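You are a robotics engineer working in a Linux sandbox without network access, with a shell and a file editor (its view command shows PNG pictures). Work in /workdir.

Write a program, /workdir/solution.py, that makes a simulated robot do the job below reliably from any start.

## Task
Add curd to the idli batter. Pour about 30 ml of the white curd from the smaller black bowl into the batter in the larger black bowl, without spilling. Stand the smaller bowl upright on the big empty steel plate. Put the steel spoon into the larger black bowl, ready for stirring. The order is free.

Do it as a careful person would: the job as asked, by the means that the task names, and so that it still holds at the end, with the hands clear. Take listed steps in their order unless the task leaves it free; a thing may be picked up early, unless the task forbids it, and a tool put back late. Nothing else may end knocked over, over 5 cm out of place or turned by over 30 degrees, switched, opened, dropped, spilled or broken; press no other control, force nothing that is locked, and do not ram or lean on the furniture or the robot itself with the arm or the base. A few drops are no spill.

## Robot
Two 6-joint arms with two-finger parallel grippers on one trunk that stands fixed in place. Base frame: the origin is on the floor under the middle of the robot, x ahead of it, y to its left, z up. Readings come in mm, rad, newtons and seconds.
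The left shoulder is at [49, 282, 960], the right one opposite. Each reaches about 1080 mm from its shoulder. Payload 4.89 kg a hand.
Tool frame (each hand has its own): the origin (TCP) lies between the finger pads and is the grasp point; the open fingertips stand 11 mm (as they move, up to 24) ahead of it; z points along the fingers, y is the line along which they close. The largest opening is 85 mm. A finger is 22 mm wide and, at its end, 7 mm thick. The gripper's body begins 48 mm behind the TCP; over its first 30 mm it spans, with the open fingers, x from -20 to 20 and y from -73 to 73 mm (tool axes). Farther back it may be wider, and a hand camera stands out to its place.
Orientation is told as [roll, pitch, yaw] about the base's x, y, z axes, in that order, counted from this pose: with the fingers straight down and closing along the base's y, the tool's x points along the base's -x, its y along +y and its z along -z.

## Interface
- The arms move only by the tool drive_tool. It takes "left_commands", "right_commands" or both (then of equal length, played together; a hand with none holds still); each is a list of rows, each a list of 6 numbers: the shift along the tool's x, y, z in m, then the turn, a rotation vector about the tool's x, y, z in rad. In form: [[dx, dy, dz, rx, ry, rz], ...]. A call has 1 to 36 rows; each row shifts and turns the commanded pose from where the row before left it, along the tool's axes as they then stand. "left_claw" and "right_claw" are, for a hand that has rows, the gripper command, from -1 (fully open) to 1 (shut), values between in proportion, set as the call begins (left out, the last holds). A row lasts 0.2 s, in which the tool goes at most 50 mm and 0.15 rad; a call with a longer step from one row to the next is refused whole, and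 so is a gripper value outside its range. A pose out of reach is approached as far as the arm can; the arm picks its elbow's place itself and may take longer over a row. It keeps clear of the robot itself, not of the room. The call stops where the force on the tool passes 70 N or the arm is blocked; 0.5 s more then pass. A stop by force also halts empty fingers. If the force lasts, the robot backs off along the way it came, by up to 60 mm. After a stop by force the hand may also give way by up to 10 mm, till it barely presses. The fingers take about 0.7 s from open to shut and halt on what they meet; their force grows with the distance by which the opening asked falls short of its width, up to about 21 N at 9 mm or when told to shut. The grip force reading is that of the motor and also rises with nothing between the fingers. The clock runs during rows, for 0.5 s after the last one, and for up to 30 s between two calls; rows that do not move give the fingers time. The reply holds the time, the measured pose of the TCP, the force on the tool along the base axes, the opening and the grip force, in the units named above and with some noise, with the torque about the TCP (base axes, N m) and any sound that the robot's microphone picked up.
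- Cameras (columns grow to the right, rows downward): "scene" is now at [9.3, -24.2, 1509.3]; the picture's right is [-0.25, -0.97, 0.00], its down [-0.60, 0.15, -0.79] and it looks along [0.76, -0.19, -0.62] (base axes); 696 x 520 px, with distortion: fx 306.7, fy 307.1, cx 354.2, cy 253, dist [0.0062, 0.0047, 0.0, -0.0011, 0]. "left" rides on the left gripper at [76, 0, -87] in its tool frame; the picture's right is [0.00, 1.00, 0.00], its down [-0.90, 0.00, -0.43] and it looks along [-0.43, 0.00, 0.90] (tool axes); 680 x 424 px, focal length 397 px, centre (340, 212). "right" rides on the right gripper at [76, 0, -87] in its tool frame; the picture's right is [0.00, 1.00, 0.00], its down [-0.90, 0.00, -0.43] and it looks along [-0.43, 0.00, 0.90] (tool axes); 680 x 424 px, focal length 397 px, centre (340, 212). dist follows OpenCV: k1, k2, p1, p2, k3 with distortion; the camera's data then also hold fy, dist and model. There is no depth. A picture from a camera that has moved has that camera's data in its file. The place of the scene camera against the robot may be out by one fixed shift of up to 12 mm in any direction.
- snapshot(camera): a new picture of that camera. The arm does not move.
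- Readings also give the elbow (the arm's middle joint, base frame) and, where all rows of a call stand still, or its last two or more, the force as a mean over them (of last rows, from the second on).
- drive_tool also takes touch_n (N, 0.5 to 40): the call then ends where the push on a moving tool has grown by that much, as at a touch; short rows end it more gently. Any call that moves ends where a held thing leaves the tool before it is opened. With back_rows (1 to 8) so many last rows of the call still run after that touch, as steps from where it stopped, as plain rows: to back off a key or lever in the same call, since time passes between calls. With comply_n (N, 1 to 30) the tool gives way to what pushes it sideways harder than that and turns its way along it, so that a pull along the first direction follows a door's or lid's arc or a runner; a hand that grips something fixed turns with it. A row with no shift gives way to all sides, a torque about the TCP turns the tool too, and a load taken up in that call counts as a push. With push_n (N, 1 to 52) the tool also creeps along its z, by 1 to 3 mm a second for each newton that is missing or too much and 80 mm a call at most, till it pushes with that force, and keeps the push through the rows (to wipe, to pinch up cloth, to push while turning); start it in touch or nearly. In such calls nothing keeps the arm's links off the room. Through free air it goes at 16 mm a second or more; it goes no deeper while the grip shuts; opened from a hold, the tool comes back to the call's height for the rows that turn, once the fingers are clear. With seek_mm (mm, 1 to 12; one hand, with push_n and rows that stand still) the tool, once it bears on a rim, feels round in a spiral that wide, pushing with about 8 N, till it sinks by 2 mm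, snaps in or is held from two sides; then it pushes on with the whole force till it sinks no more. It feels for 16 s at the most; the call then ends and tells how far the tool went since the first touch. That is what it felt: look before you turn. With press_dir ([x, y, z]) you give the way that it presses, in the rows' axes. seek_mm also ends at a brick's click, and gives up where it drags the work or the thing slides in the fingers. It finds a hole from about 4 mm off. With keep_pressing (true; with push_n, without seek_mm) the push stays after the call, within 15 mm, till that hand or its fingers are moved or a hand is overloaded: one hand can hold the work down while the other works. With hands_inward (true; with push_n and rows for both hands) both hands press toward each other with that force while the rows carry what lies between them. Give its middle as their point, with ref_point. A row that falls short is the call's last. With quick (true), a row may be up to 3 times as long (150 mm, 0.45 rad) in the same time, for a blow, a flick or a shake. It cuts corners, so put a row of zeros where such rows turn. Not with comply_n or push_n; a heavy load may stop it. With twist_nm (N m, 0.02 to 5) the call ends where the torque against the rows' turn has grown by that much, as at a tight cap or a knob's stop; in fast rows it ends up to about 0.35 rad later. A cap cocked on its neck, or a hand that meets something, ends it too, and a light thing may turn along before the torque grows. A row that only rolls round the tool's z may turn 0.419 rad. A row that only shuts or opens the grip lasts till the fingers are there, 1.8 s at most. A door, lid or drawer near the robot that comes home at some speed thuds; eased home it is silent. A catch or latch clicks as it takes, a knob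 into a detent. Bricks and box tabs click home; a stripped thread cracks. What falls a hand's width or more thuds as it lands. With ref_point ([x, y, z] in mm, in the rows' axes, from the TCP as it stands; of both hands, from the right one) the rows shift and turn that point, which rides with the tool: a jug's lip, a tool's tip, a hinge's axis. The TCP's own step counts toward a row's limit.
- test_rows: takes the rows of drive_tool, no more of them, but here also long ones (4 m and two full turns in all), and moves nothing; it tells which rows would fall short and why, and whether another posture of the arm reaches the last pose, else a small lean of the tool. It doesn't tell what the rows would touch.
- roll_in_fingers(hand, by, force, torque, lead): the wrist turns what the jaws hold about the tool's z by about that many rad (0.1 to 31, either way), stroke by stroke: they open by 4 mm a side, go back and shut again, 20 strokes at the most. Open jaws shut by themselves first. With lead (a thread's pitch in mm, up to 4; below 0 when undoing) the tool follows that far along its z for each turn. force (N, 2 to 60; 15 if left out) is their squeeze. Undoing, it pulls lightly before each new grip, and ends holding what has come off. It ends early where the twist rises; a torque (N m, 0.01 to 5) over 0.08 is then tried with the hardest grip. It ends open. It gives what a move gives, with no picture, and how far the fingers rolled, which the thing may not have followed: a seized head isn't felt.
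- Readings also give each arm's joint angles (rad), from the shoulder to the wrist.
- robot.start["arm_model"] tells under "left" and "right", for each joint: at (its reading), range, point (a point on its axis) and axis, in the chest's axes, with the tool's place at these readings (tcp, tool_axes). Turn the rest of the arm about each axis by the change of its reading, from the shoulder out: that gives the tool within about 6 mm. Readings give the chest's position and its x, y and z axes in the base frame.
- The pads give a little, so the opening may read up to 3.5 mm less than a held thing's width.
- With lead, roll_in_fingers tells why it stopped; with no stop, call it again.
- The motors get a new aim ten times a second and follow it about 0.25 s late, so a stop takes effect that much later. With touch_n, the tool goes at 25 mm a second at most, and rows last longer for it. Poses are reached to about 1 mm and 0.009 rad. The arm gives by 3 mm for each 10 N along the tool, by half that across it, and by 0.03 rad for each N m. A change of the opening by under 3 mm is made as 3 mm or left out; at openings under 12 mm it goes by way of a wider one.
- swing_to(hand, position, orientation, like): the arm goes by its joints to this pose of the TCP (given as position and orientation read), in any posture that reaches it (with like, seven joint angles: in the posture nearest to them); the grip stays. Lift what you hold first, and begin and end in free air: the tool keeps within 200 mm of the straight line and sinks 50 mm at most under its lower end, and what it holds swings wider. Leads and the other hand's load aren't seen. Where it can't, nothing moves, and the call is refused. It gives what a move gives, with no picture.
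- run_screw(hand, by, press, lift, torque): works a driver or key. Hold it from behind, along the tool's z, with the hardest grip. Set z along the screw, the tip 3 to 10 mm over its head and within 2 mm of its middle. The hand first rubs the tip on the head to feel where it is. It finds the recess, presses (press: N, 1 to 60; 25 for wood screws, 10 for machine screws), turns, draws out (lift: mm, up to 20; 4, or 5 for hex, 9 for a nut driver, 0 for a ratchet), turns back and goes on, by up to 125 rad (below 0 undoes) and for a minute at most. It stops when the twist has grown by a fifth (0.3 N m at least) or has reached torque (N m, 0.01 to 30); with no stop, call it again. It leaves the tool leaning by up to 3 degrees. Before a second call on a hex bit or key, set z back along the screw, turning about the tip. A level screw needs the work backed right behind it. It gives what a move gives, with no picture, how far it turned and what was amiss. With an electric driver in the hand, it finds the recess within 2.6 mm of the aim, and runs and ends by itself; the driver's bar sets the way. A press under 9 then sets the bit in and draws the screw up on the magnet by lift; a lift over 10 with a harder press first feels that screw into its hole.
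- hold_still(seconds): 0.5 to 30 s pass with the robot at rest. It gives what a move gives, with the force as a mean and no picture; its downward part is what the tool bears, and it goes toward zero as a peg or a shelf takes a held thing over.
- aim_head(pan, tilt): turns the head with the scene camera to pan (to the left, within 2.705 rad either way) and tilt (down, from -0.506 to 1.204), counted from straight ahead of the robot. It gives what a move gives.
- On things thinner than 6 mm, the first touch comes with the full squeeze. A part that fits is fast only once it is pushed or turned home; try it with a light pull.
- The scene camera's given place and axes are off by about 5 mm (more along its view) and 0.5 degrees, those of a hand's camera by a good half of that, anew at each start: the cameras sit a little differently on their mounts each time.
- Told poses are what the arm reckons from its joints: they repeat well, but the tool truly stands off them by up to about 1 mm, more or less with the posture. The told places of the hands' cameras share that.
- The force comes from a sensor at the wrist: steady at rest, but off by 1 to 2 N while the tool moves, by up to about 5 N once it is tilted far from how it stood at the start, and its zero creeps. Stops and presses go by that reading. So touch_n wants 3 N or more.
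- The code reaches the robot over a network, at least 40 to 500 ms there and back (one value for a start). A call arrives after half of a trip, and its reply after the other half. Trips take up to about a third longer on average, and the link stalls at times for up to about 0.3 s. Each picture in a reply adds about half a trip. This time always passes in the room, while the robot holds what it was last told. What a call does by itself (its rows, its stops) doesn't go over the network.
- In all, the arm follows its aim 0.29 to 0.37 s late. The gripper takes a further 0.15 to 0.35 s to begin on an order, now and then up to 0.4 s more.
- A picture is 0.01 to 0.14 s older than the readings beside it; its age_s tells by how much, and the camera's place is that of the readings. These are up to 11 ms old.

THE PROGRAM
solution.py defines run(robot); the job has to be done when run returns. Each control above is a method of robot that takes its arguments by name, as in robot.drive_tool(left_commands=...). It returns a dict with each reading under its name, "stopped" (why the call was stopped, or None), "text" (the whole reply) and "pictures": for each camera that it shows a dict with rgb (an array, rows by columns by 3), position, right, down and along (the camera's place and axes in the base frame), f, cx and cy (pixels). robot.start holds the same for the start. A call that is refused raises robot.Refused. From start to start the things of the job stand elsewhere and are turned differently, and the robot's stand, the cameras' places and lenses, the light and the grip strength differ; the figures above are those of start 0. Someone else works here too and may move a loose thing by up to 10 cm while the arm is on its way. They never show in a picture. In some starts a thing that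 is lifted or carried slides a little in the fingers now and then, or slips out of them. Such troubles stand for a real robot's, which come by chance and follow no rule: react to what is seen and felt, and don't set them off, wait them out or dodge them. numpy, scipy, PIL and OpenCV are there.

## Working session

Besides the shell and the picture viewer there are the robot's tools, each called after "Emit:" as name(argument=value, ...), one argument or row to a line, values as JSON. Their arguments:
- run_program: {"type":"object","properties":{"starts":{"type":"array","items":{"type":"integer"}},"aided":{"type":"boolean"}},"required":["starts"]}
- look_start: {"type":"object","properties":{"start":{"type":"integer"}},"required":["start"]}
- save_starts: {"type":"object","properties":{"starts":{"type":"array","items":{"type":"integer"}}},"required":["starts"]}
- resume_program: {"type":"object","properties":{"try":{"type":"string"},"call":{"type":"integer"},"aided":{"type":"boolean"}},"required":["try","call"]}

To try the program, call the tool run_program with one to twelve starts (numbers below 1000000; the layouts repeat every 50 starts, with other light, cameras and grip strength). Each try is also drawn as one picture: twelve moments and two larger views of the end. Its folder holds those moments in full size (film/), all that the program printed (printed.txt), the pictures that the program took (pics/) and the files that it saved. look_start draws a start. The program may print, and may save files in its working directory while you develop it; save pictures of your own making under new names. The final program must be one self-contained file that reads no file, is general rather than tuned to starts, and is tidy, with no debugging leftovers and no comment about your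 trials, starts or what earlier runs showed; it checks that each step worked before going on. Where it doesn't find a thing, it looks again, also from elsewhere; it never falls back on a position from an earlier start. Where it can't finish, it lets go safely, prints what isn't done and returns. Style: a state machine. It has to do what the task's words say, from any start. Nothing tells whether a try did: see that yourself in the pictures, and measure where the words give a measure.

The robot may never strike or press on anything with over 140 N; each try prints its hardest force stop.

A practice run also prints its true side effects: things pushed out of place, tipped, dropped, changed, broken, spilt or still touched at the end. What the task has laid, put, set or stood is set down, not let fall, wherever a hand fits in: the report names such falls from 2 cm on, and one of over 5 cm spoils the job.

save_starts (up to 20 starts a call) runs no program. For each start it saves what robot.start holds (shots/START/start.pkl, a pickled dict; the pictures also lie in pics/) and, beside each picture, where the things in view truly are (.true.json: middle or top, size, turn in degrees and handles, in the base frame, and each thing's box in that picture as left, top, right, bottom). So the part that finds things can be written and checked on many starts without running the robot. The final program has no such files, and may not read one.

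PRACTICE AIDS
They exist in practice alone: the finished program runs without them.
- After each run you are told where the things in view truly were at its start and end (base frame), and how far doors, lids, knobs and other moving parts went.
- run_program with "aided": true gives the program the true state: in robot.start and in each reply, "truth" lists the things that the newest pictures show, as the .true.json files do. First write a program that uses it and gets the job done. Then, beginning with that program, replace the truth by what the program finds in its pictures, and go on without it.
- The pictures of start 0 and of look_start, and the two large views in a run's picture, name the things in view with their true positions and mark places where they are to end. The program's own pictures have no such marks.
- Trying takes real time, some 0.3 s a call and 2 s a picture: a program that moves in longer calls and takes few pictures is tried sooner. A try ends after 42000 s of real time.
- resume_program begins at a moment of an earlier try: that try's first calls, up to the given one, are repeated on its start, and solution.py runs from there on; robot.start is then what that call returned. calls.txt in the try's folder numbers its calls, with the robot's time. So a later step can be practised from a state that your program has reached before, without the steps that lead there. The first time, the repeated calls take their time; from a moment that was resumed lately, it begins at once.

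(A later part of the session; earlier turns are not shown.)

Emit:
run_program(
  starts=[4,5,7,8,9,10],
  aided=true,
)

```text
start 4: the program ran to its end; ended at 167 s after 76 calls; force stops 0; side effects: none; picture: runs/018_start4/film.png
truly, at the start (base frame, mm): small black bowl middle [885.0, 283.0, 890.0], turned -86.0 degrees; large black bowl middle [738.0, 247.0, 894.0], turned 53.0 degrees; large steel plate middle [625.0, -140.0, 880.0], turned -90.0 degrees; steel spoon middle [608.0, 240.0, 872.0], turned -73.0 degrees; long spoon middle [643.0, 414.0, 880.0], turned -142.0 degrees; drink stirrer middle [648.0, 419.0, 884.0], turned 179.0 degrees; long spoon middle [643.0, 468.0, 880.0], turned 152.0 degrees; long spoon middle [648.0, 444.0, 870.0], turned -163.0 degrees; long spoon middle [642.0, 498.0, 880.0], turned 164.0 degrees; drink stirrer middle [702.0, 468.0, 898.0], turned 11.0 degrees; long spoon middle [652.0, 483.0, 861.0], turned -161.0 degrees; long spoon middle [691.0, 419.0, 875.0], turned -21.0 degrees; long spoon middle [692.0, 448.0, 874.0], turned -29.0 degrees; long spoon middle [697.0, 506.0, 880.0], turned 28.0 degrees; green chilli middle [755.0, -36.0, 891.0], turned 83.0 degrees; small spoon middle [647.0, 530.0, 823.0], turned -179.0 degrees
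truly, at the end (base frame, mm): small black bowl middle [623.0, -141.0, 894.0], turned -116.0 degrees; large black bowl middle [738.0, 247.0, 894.0], turned 53.0 degrees; large steel plate middle [625.0, -140.0, 880.0], turned -90.0 degrees; green chilli middle [755.0, -36.0, 891.0], turned 83.0 degrees; green chilli middle [762.0, -48.0, 884.0], turned 176.0 degrees; green chilli middle [752.0, -38.0, 876.0], turned 93.0 degrees; yellow dish middle [762.0, -39.0, 881.0], turned -90.0 degrees; green chilli middle [776.0, -35.0, 890.0], turned -85.0 degrees; green chilli middle [763.0, -26.0, 882.0], turned -5.0 degrees; green chilli middle [761.0, -38.0, 876.0], turned 90.0 degrees; red bowl middle [725.0, 67.0, 888.0], turned -90.0 degrees; oil bowl middle [917.0, -81.0, 900.0], turned 82.0 degrees; mustard bowl middle [923.0, -204.0, 900.0], turned 38.0 degrees; dal pouch middle [626.0, -385.0, 860.0], turned -94.0 degrees; clay bowl middle [912.0, 79.0, 897.0], turned -90.0 degrees; dal pouch middle [745.0, -487.0, 860.0], turned -87.0 degrees
curd 95.04
[57.9] POUR tilt 54.78 gauge 9.54 ([723.0, 289.0, 968.0], 54)
[61.0] POUR tilt 54.78 gauge 17.22 ([723.0, 289.0, 968.0], 54)
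GAUGE 17.73
TOP VIEW ml 14.75 
grip_spoon: the spoon is not under the fingers
TOP VIEW ml 14.74

start 5: the program ran to its end; ended at 172 s after 85 calls; force stops 0; side effects: none; picture: runs/018_start5/film.png
truly, at the start (base frame, mm): small black bowl middle [896.0, 209.0, 890.0], turned -100.0 degrees; large black bowl middle [733.0, 165.0, 894.0], turned 178.0 degrees; large steel plate middle [625.0, -190.0, 880.0], turned -90.0 degrees; steel spoon middle [597.0, 236.0, 872.0], turned -144.0 degrees; long spoon middle [643.0, 364.0, 880.0], turned -142.0 degrees; drink stirrer middle [648.0, 369.0, 884.0], turned 179.0 degrees; long spoon middle [643.0, 418.0, 880.0], turned 152.0 degrees; long spoon middle [648.0, 394.0, 870.0], turned -163.0 degrees; long spoon middle [642.0, 448.0, 880.0], turned 164.0 degrees; long spoon middle [691.0, 369.0, 875.0], turned -21.0 degrees; drink stirrer middle [702.0, 418.0, 898.0], turned 11.0 degrees; long spoon middle [652.0, 433.0, 861.0], turned -161.0 degrees; long spoon middle [692.0, 398.0, 874.0], turned -29.0 degrees; long spoon middle [697.0, 456.0, 880.0], turned 28.0 degrees; green chilli middle [755.0, -86.0, 891.0], turned 83.0 degrees; green chilli middle [752.0, -88.0, 876.0], turned 93.0 degrees
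truly, at the end (base frame, mm): small black bowl middle [624.0, -187.0, 894.0], turned -131.0 degrees; large black bowl middle [733.0, 165.0, 894.0], turned 178.0 degrees; large steel plate middle [625.0, -190.0, 880.0], turned -90.0 degrees; green chilli middle [755.0, -86.0, 891.0], turned 83.0 degrees; yellow dish middle [762.0, -89.0, 881.0], turned -90.0 degrees; green chilli middle [776.0, -85.0, 890.0], turned -85.0 degrees; red bowl middle [725.0, 17.0, 888.0], turned -90.0 degrees; oil bowl middle [917.0, -131.0, 900.0], turned 82.0 degrees; mustard bowl middle [923.0, -254.0, 900.0], turned 38.0 degrees; dal pouch middle [626.0, -435.0, 860.0], turned -94.0 degrees; clay bowl middle [912.0, 29.0, 897.0], turned -90.0 degrees; dal pouch middle [745.0, -537.0, 860.0], turned -87.0 degrees; beetroot idli middle [1034.0, -42.0, 910.0]
curd 94.09
aim: the small bowl has slid toward the fingertips
curd 94.09
[94.1] POUR tilt 55.24 gauge 10.53 ([729.0, 210.0, 964.0], 52)
[96.9] POUR tilt 55.24 gauge 10.39 ([729.0, 209.0, 964.0], 52)
GAUGE 7.73
TOP VIEW ml 4.37

start 7: the program ran to its end; ended at 142 s after 66 calls; force stops 0; side effects: none; picture: runs/018_start7/film.png
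truly, at the start (base frame, mm): small black bowl middle [878.0, 168.0, 890.0], turned 82.0 degrees; large black bowl middle [730.0, 161.0, 894.0], turned 169.0 degrees; large steel plate middle [625.0, -190.0, 880.0], turned -90.0 degrees; steel spoon middle [568.0, 96.0, 872.0], turned -160.0 degrees; long spoon middle [643.0, 364.0, 880.0], turned -142.0 degrees; green chilli middle [755.0, -86.0, 891.0], turned 83.0 degrees; drink stirrer middle [648.0, 369.0, 884.0], turned 179.0 degrees; green chilli middle [762.0, -98.0, 884.0], turned 176.0 degrees; green chilli middle [752.0, -88.0, 876.0], turned 93.0 degrees; long spoon middle [643.0, 418.0, 880.0], turned 152.0 degrees; yellow dish middle [762.0, -89.0, 881.0], turned -90.0 degrees; green chilli middle [763.0, -76.0, 882.0], turned -5.0 degrees; green chilli middle [776.0, -85.0, 890.0], turned -85.0 degrees; long spoon middle [648.0, 394.0, 870.0], turned -163.0 degrees; green chilli middle [761.0, -88.0, 876.0], turned 90.0 degrees; long spoon middle [642.0, 448.0, 880.0], turned 164.0 degrees
truly, at the end (base frame, mm): small black bowl middle [632.0, -194.0, 894.0], turned 51.0 degrees; large black bowl middle [730.0, 161.0, 894.0], turned 169.0 degrees; large steel plate middle [625.0, -190.0, 880.0], turned -90.0 degrees; steel spoon middle [736.0, 199.0, 910.0], turned -99.0 degrees; green chilli middle [755.0, -86.0, 891.0], turned 83.0 degrees; green chilli middle [776.0, -85.0, 890.0], turned -85.0 degrees; yellow dish middle [762.0, -89.0, 881.0], turned -90.0 degrees; red bowl middle [725.0, 17.0, 888.0], turned -90.0 degrees; oil bowl middle [917.0, -131.0, 900.0], turned 82.0 degrees; mustard bowl middle [923.0, -254.0, 900.0], turned 38.0 degrees; dal pouch middle [626.0, -435.0, 860.0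], turned -94.0 degrees; clay bowl middle [912.0, 29.0, 897.0], turned -90.0 degrees; dal pouch middle [745.0, -537.0, 860.0], turned -87.0 degrees; beetroot idli middle [1034.0, -42.0, 910.0]
curd 93.27
[55.2] POUR tilt 55.63 gauge 50.57 ([724.0, 204.0, 965.0], 54)
[58.1] POUR tilt 55.63 gauge 50.76 ([724.0, 204.0, 965.0], 54)
GAUGE 45.76
TOP VIEW ml 43.12

start 8: the program ran to its end; ended at 236 s after 115 calls; force stops 0; side effects: something was spilt; picture: runs/018_start8/film.png
truly, at the start (base frame, mm): small black bowl middle [864.0, 274.0, 890.0], turned 130.0 degrees; large black bowl middle [694.0, 197.0, 894.0], turned -13.0 degrees; large steel plate middle [575.0, -140.0, 880.0], turned -90.0 degrees; steel spoon middle [548.0, 256.0, 872.0], turned -61.0 degrees; long spoon middle [593.0, 468.0, 880.0], turned 152.0 degrees; long spoon middle [592.0, 498.0, 880.0], turned 164.0 degrees; long spoon middle [593.0, 414.0, 880.0], turned -142.0 degrees; drink stirrer middle [652.0, 468.0, 898.0], turned 11.0 degrees; drink stirrer middle [598.0, 419.0, 884.0], turned 179.0 degrees; long spoon middle [598.0, 444.0, 870.0], turned -163.0 degrees; long spoon middle [647.0, 507.0, 880.0], turned 28.0 degrees; long spoon middle [642.0, 448.0, 874.0], turned -29.0 degrees; long spoon middle [602.0, 483.0, 861.0], turned -161.0 degrees; long spoon middle [641.0, 419.0, 875.0], turned -21.0 degrees; small spoon middle [597.0, 530.0, 823.0], turned -179.0 degrees; cutlery caddy middle [620.0, 478.0, 834.0], turned -90.0 degrees
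truly, at the end (base frame, mm): small black bowl middle [574.0, -140.0, 894.0], turned 73.0 degrees; large black bowl middle [693.0, 198.0, 894.0], turned -15.0 degrees; large steel plate middle [575.0, -140.0, 880.0], turned -90.0 degrees; steel spoon middle [675.0, 233.0, 908.0], turned -63.0 degrees; green chilli middle [705.0, -36.0, 891.0], turned 83.0 degrees; green chilli middle [712.0, -48.0, 884.0], turned 176.0 degrees; green chilli middle [702.0, -38.0, 876.0], turned 93.0 degrees; yellow dish middle [712.0, -38.0, 881.0], turned -90.0 degrees; green chilli middle [726.0, -35.0, 890.0], turned -85.0 degrees; green chilli middle [713.0, -26.0, 882.0], turned -5.0 degrees; green chilli middle [711.0, -38.0, 876.0], turned 90.0 degrees; red bowl middle [675.0, 67.0, 888.0], turned -90.0 degrees; oil bowl middle [867.0, -80.0, 900.0], turned 82.0 degrees; mustard bowl middle [873.0, -204.0, 900.0], turned 38.0 degrees; dal pouch middle [576.0, -385.0, 860.0], turned -94.0 degrees; clay bowl middle [862.0, 79.0, 897.0], turned -90.0 degrees
curd 93.33
aim: the left hand did not get where it should (stopped in row 7 (left hand): the held thing left the tool; the commanded pose is now the measured one)
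curd 93.33
aim: the small bowl has slid toward the fingertips
curd 93.33
[127.0] POUR tilt 55.6 gauge -8.55 ([670.0, 234.0, 966.0], 51)
[129.8] POUR tilt 55.6 gauge -8.48 ([670.0, 234.0, 966.0], 51)
GAUGE -10.86
TOP VIEW ml -12.3 
lay_spoon: the left hand did not get where it should (stopped in row 6 (left hand): the held thing left the tool; the commanded pose is now the measured one)
TOP VIEW ml -12.26

start 9: the program ran to its end; ended at 151 s after 66 calls; force stops 0; side effects: none; picture: runs/018_start9/film.png
truly, at the start (base frame, mm): small black bowl middle [947.0, 246.0, 890.0], turned -96.0 degrees; large black bowl middle [792.0, 249.0, 894.0], turned -83.0 degrees; large steel plate middle [675.0, -140.0, 880.0], turned -90.0 degrees; steel spoon middle [610.0, 277.0, 872.0], turned -95.0 degrees; long spoon middle [693.0, 414.0, 880.0], turned -142.0 degrees; drink stirrer middle [698.0, 419.0, 884.0], turned 179.0 degrees; long spoon middle [693.0, 468.0, 880.0], turned 152.0 degrees; long spoon middle [698.0, 444.0, 870.0], turned -163.0 degrees; long spoon middle [692.0, 498.0, 880.0], turned 164.0 degrees; green chilli middle [805.0, -36.0, 891.0], turned 83.0 degrees; green chilli middle [802.0, -38.0, 876.0], turned 93.0 degrees; long spoon middle [702.0, 483.0, 861.0], turned -161.0 degrees; drink stirrer middle [752.0, 468.0, 898.0], turned 11.0 degrees; green chilli middle [812.0, -48.0, 884.0], turned 176.0 degrees; green chilli middle [813.0, -26.0, 882.0], turned -5.0 degrees; yellow dish middle [812.0, -38.0, 881.0], turned -90.0 degrees
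truly, at the end (base frame, mm): small black bowl middle [679.0, -137.0, 894.0], turned -156.0 degrees; large black bowl middle [792.0, 249.0, 894.0], turned -83.0 degrees; large steel plate middle [675.0, -140.0, 880.0], turned -90.0 degrees; steel spoon middle [787.0, 291.0, 912.0], turned -82.0 degrees; yellow dish middle [812.0, -38.0, 881.0], turned -90.0 degrees; green chilli middle [826.0, -35.0, 890.0], turned -85.0 degrees; red bowl middle [775.0, 67.0, 888.0], turned -90.0 degrees; oil bowl middle [967.0, -80.0, 900.0], turned 82.0 degrees; mustard bowl middle [973.0, -204.0, 900.0], turned 38.0 degrees; dal pouch middle [676.0, -385.0, 860.0], turned -94.0 degrees; clay bowl middle [962.0, 79.0, 897.0], turned -90.0 degrees; beetroot idli middle [1084.0, 8.0, 910.0]; dal pouch middle [795.0, -487.0, 860.0], turned -87.0 degrees
curd 73.42
[60.7] POUR tilt 70.6 gauge 17.62 ([787.0, 283.0, 971.0], 70)
[64.0] POUR tilt 70.6 gauge 16.7 ([787.0, 283.0, 971.0], 70)
GAUGE 16.74
TOP VIEW ml 10.49

start 10: the program ran to its end; ended at 193 s after 89 calls; force stops 0; side effects: none; picture: runs/018_start10/film.png
truly, at the start (base frame, mm): small black bowl middle [835.0, 233.0, 890.0], turned -86.0 degrees; large black bowl middle [696.0, 160.0, 894.0], turned 0.0 degrees; large steel plate middle [575.0, -190.0, 880.0], turned -90.0 degrees; steel spoon middle [565.0, 263.0, 872.0], turned 7.0 degrees; long spoon middle [593.0, 364.0, 880.0], turned -142.0 degrees; drink stirrer middle [598.0, 369.0, 884.0], turned 179.0 degrees; long spoon middle [593.0, 418.0, 880.0], turned 152.0 degrees; long spoon middle [598.0, 394.0, 870.0], turned -163.0 degrees; long spoon middle [592.0, 448.0, 880.0], turned 164.0 degrees; drink stirrer middle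 [652.0, 418.0, 898.0], turned 11.0 degrees; long spoon middle [641.0, 369.0, 875.0], turned -21.0 degrees; long spoon middle [642.0, 398.0, 874.0], turned -29.0 degrees; long spoon middle [602.0, 433.0, 861.0], turned -161.0 degrees; long spoon middle [647.0, 457.0, 880.0], turned 28.0 degrees; green chilli middle [705.0, -86.0, 891.0], turned 83.0 degrees; green chilli middle [712.0, -98.0, 884.0], turned 176.0 degrees
truly, at the end (base frame, mm): small black bowl middle [579.0, -187.0, 894.0], turned -113.0 degrees; large black bowl middle [696.0, 160.0, 894.0], turned 0.0 degrees; large steel plate middle [575.0, -190.0, 880.0], turned -90.0 degrees; steel spoon middle [661.0, 159.0, 908.0], turned 2.0 degrees; green chilli middle [705.0, -86.0, 891.0], turned 83.0 degrees; green chilli middle [712.0, -98.0, 884.0], turned 176.0 degrees; green chilli middle [702.0, -88.0, 876.0], turned 93.0 degrees; green chilli middle [726.0, -85.0, 890.0], turned -85.0 degrees; yellow dish middle [712.0, -88.0, 881.0], turned -90.0 degrees; green chilli middle [713.0, -76.0, 882.0], turned -5.0 degrees; green chilli middle [711.0, -88.0, 876.0], turned 90.0 degrees; red bowl middle [675.0, 17.0, 888.0], turned -90.0 degrees; oil bowl middle [867.0, -130.0, 900.0], turned 82.0 degrees; mustard bowl middle [873.0, -254.0, 900.0], turned 38.0 degrees; dal pouch middle [576.0, -435.0, 860.0], turned -94.0 degrees; clay bowl middle [862.0, 29.0, 897.0], turned -90.0 degrees
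curd 90.32
aim: the left hand did not get where it should (stopped in row 5 (left hand): the held thing left the tool; the commanded pose is now the measured one)
curd 90.32
[89.3] POUR tilt 57.31 gauge 32.21 ([680.0, 199.0, 967.0], 57)
[92.6] POUR tilt 57.31 gauge 29.29 ([680.0, 199.0, 967.0], 57)
GAUGE 31.77
TOP VIEW ml 30.73 
grip_spoon: the spoon is not under the fingers
TOP VIEW ml 30.83
```

```bash
cd /workdir && ls runs/018_start8; for s in 4 5 8 10; do echo == $s; grep -v "^learn\|^stopped\|next_task\|^confirm large\|^pinches\|^spoon plans" runs/018_start$s/log.txt | cut -c1-110 | tr '\n' ';' ; echo; done; for s in 4 5 7 8 9 10; do ls runs/018_start$s/pics | grep left.png | cut -c1-3 | tr '\n' ' '; echo; done
```

```text
calls.txt
film
film.png
log.txt
pics
printed.txt
solution.py
== 4
[0] park;[0] find_plate;plate 0.97 1.0;[8] find_batter;[16] find_curd;curd 95.04;[25] grip_bowl;confirm small [-0.08 -0.08 -0.13] 30.07 29 52 0.61 0.96;confirm small [ 0.11 -0.01 -0.41] 30.05 39 40 0.69 1.0;held 59 59 depth 14.84 [ 0.27  0.07 -0.11];[38] aim;way -71.36 0.99;held 92 92 depth 14.74 [ 0.34  0.02 -0.11];[42] pour;held 31 31 depth 14.74 [ 0.34  0.02 -0.11];held 17 17 depth 14.74 [ 0.34  0.02 -0.11];[57.9] POUR tilt 54.78 gauge 9.54 ([723.0, 289.0, 968.0], 54);held 19 19 depth 14.74 [ 0.34  0.02 -0.11];[61.0] POUR tilt 54.78 gauge 17.22 ([723.0, 289.0, 968.0], 54);[68] check_pour;held 18 18 depth 14.74 [ 0.34  0.02 -0.11];GAUGE 17.73;[70] stand_bowl;held 21 21 depth 14.74 [ 0.34  0.02 -0.11];plate 0.9 0.34;set down True [ 0.83 -0.11  3.2 ] [-0.3 -0.1  0.1];[87] check_bowl;confirm small [ 1.97 -0.66  2.47] None 85 0 0.71 0.79;plate 0.96 0.99;[90] find_spoon;TOP VIEW ml 14.75 ;spoon 0.67 [-0.4  0.4  4. ];[98] grip_spoon;spoon 0.65 [-1.2 -3.6  4. ];spoon 0.08 [ 5.2 -1.2  4.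 ];!! grip_spoon: the spoon is not under the fingers;[111] recover;[113] find_spoon;TOP VIEW ml 14.74 ;spoon 0.67 [-0.4 -2.8  4. ];[121] grip_spoon;spoon 0.62 [-1.2 -2.8  4. ];spoon 0.57 [ 1.2 -5.2  4. ];touch True [ 0.84  0.11 -0.51] [ 0.2 -0.2  0.5];shut [ 0.74  0.01 -0.21] [-0.1  0.   1.1] 9.3;[140] lay_spoon;rest 142.46 0.06;laid [-0.3 -0.9  0.8] [ 0.32  0.05 -0.69] 9.3 ([705.0, 272.0, 918.0], 39);[153] check_spoon;handle 0.91 [-7.2  4.   0. ] -3.0;[159] finish;
== 5
[0] park;[0] find_plate;plate 0.97 1.0;[7] find_batter;[15] find_curd;curd 94.09;[23] grip_bowl;confirm small [-0.5  -0.18 -0.32] 29.9 54 56 0.84 1.0;confirm small [0.02 0.22 0.15] 29.79 37 49 0.75 1.0;held 32 32 depth 14.15 [ 0.89 -0.04  0.07];[34] aim;way -84.27 1.36;held 11 92 depth 8.91 [1.1  0.17 0.06];!! aim: the small bowl has slid toward the fingertips;[38] recover;[38] put_back;set down True [-0.32  0.54 -0.09] [-0.3 -0.1 -0.2];[52] find_batter;[58] find_curd;curd 94.09;[64] grip_bowl;confirm small [-0.02  0.41 -0.11] 29.95 57 51 0.86 1.0;confirm small [0.14 0.13 0.02] 30.47 42 44 0.8 1.0;held 22 22 depth 24.29 [ 0.52 -0.11 -0.12];[76] aim;way -84.64 1.48;held 4 47 depth 15.29 [ 0.52 -0.11 -0.12];[80] pour;held 12 12 depth 15.29 [ 0.52 -0.11 -0.12];held 7 20 depth 13.29 [ 0.52 -0.11 -0.12];[94.1] POUR tilt 55.24 gauge 10.53 ([729.0, 210.0, 964.0], 52);held 21 21 depth 13.29 [ 0.52 -0.11 -0.12];[96.9] POUR tilt 55.24 gauge 10.39 ([729.0, 209.0, 964.0], 52);[103] check_pour;held 18 18 depth 13.29 [ 0.52 -0.11 -0.12];GAUGE 7.73;[105] stand_bowl;held 0 18 depth 2.29 [ 0.52 -0.11 -0.12];plate 0.93 0.34;set down True [-0.22  0.21  1.17] [-0.5 -0.1 -0.5];[121] check_bowl;confirm small [-2.39  1.47  4.49] None 65 0 0.54 0.67;plate 0.95 1.0;[124] find_spoon;TOP VIEW ml 4.37 ;spoon 0.66 [-0.4 -1.2  4. ];[131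] grip_spoon;spoon 0.68 [-0.4 -2.   4. ];spoon 0.66 [0.4 0.4 4. ];touch True [ 0.12 -0.83  0.2 ] [0.1 0.2 0.6];shut [ 0.12 -0.83  0.5 ] [0.5 0.1 0.8] 9.1;[147] lay_spoon;rest 88.05 0.6;laid [1.  1.4 1.2] [ 0.22 -0.62 -0.68] 9.1 ([735.0, 205.0, 916.0], 39);[159] check_spoon;handle 0.85 [-0.   6.4  0. ] 0.0;[165] finish;
== 8
[0] park;[0] find_plate;plate 0.96 1.0;[8] find_batter;[16] find_curd;curd 93.33;[24] grip_bowl;confirm small [ 0.63  0.19 -0.56] 29.89 22 61 0.63 0.9;confirm small [0.21 0.1  0.18] 29.71 24 53 0.66 0.88;held 52 52 depth 15.28 [ 0.29  0.08 -0.1 ];[36] aim;way -65.45 0.43;!! aim: the left hand did not get where it should (stopped in row 7 (left hand): the held thing left the tool;;[38] recover;[38] find_batter;[47] find_curd;curd 93.33;[56] grip_bowl;confirm small [ 0.68 -0.31 -1.21] None 74 0 0.69 0.99;confirm small [0.53 0.26 0.02] None 65 0 0.72 1.0;held 12 12 depth 18.76 [ 0.01 -0.07  0.28];[67] aim;way -51.03 0.19;held 9 19 depth 11.76 [ 0.01 -0.07  0.28];!! aim: the small bowl has slid toward the fingertips;[71] recover;[71] put_back;set down True [-0.96 -0.27  4.92] [ 0.5 -0.2  1.1];[83] find_batter;[89] find_curd;curd 93.33;[95] grip_bowl;confirm small [ 1.4   2.13 -2.48] 30.25 55 11 0.53 0.85;confirm small [-0.34 -0.7   1.13] 32.44 40 2 0.39 0.98;held 9 9 depth 24.15 [-0.11 -0.06  0.14];[107] aim;way -58.0 0.3;held 9 9 depth 24.15 [-0.11 -0.06  0.14];[112] pour;held 6 6 depth 24.15 [-0.11 -0.06  0.14];held 5 9 depth 24.15 [-0.11 -0.06  0.14];[127.0] POUR tilt 55.6 gauge -8.55 ([670.0, 234.0, 966.0], 51);held 2 6 depth 24.15 [-0.11 -0.06  0.14];[129.8] POUR tilt 55.6 gauge -8.48 ([670.0, 234.0, 966.0], 51);[136] check_pour;held 7 7 depth 24.15 [-0.11 -0.06  0.14];GAUGE -10.86;[138] stand_bowl;held 7 7 depth 24.15 [-0.11 -0.06  0.14];plate 0.94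 0.34;set down True [-0.04  0.56  5.82] [ 0.5 -0.2  1.3];[153] check_bowl;confirm small [-0.95 -1.91  3.94] None 85 0 0.71 0.82;plate 0.96 1.0;[156] find_spoon;TOP VIEW ml -12.3 ;spoon 0.65 [-0.4 -1.2  4. ];[163] grip_spoon;spoon 0.71 [-1.2 -0.4  4. ];spoon 0.68 [-0.4 -0.4  4. ];touch True [-0.31 -0.54  0.43] [-0.2  0.7  0.9];shut [-0.21 -0.54  0.73] [0.6 0.6 1.1] 9.1;[182] lay_spoon;rest 122.29 0.48;!! lay_spoon: the left hand did not get where it should (stopped in row 6 (left hand): the held thing left the;[184] recover;[185] find_spoon;TOP VIEW ml -12.26 ;spoon 0.72 [-0.4 -1.2  4. ];[193] grip_spoon;spoon 0.69 [-2.   1.2  4. ];spoon 0.61 [-0.4 -0.4  4. ];touch True [ 0.08 -0.02  0.33] [-0.1 -0.1  0.5];shut [ 0.08 -0.12  0.63] [-0.4  0.2  1.3] 9.1;[212] lay_spoon;rest 122.26 0.48;laid [ 0.6  0.9 -0.4] [0.58 0.77 0.07] 9.1 ([671.0, 233.0, 915.0], 37);[223] check_spoon;handle 0.9 [-0.8  5.6  0. ] -9.0;[230] finish;
== 10
[0] park;[0] find_plate;plate 0.97 1.0;[7] find_batter;[16] find_curd;curd 90.32;[25] grip_bowl;confirm small [-0.42 -0.13 -0.66] 29.05 36 59 0.7 0.91;confirm small [ 0.01  0.15 -0.14] 28.95 29 44 0.6 1.0;held 13 13 depth 16.15 [0.68 0.93 0.02];[39] aim;way -70.84 0.4;!! aim: the left hand did not get where it should (stopped in row 5 (left hand): the held thing left the tool;;[41] recover;[41] find_batter;[49] find_curd;curd 90.32;[55] grip_bowl;confirm small [ 0.1   0.31 -0.42] 28.38 60 35 0.71 0.92;confirm small [ 0.64  0.62 -0.55] 28.5 33 32 0.55 1.0;held 22 22 depth 17.27 [ 1.02  0.55 -0.4 ];[69] aim;way -68.36 0.34;held 66 66 depth 17.01 [ 1.08  0.51 -0.41];[73] pour;held 32 32 depth 17.01 [ 1.08  0.51 -0.41];held 16 16 depth 17.01 [ 1.08  0.51 -0.41];[89.3] POUR tilt 57.31 gauge 32.21 ([680.0, 199.0, 967.0], 57);held 15 15 depth 17.01 [ 1.08  0.51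 -0.41];[92.6] POUR tilt 57.31 gauge 29.29 ([680.0, 199.0, 967.0], 57);[100] check_pour;held 21 21 depth 17.01 [ 1.08  0.51 -0.41];GAUGE 31.77;[102] stand_bowl;held 23 23 depth 17.01 [ 1.08  0.51 -0.41];plate 0.93 0.34;set down True [-0.58 -0.07  8.77] [0.  0.5 0.2];[118] check_bowl;confirm small [ 1.3  -1.02  3.19] None 80 0 0.67 0.82;plate 0.95 1.0;[122] find_spoon;TOP VIEW ml 30.73 ;spoon 0.63 [0.4 1.2 4. ];[130] grip_spoon;spoon 0.67 [0.4 0.4 4. ];spoon 0.05 [5.2 2.8 4. ];!! grip_spoon: the spoon is not under the fingers;[140] recover;[142] find_spoon;TOP VIEW ml 30.83 ;spoon 0.63 [0.4 0.4 4. ];[150] grip_spoon;spoon 0.72 [0.4 0.4 4. ];spoon 0.69 [5.2 0.4 4. ];touch True [-0.15 -0.03  0.03] [-0.9  1.5  0.2];shut [-0.15  0.07  0.33] [-0.5  1.4  1.2] 8.7;[168] lay_spoon;rest 180.36 0.01;laid [-1.7  2.3  0. ] [ 0.62  0.17 -0.05] 8.7 ([650.0, 160.0, 922.0], 39);[180] check_spoon;handle 0.84 [ 1.6 -1.6  0. ] -1.5;[186] finish;
000 004 006 009 011 014 016 020 024 026 030 034 037 042 045 054 057 059 062 066 070 072 075 078 087 093 096 
000 004 006 009 011 014 016 020 024 026 036 039 041 045 049 051 055 059 062 067 070 078 081 083 086 089 098 104 107 
000 004 006 009 011 014 016 020 024 026 030 034 037 042 045 054 057 059 062 066 075 082 084 
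000 004 006 009 011 014 017 020 024 028 031 033 036 039 043 046 056 059 062 065 069 072 075 079 081 086 089 097 100 102 105 108 118 120 122 126 134 140 142 
000 004 006 009 011 014 016 020 024 027 031 035 038 043 046 055 058 060 063 067 076 082 084 
000 004 006 009 011 014 017 020 024 028 031 034 037 041 044 048 052 055 060 063 072 074 077 079 083 086 089 091 095 103 109 112 
```

```bash
cd /workdir; ls; ls dev; ls runs | tail -20; wc -l dev/p*.py
```

```text
dev
l.txt
log.txt
m.png
pics
runs
shots
solution.py
start0
summ.py
b2.py
b3.py
base.py
bundle.py
cam.py
draft1.py
kin.py
mk.sh
mont.py
off.py
p1_vision.py
p2_arm.py
p3_job.py
p4_dev.py
prof.py
shape.py
t_diff.py
t_h.py
t_held.py
t_held2.py
t_mask.py
t_route.py
t_slide.py
t_slide2.py
t_slope.py
t_tops.py
tv.py
tv2.py
x_calib.py
x_spoon.py
x_weigh.py
013_start6
014_start1
014_start3
015_start1
015_start2
015_start6
016_start1
016_start2
016_start4
016_start7
017_start1
017_start2
017_start4
017_start5
018_start10
018_start4
018_start5
018_start7
018_start8
018_start9
  474 dev/p1_vision.py
  211 dev/p2_arm.py
  587 dev/p3_job.py
   27 dev/p4_dev.py
   21 dev/prof.py
 1320 total
```

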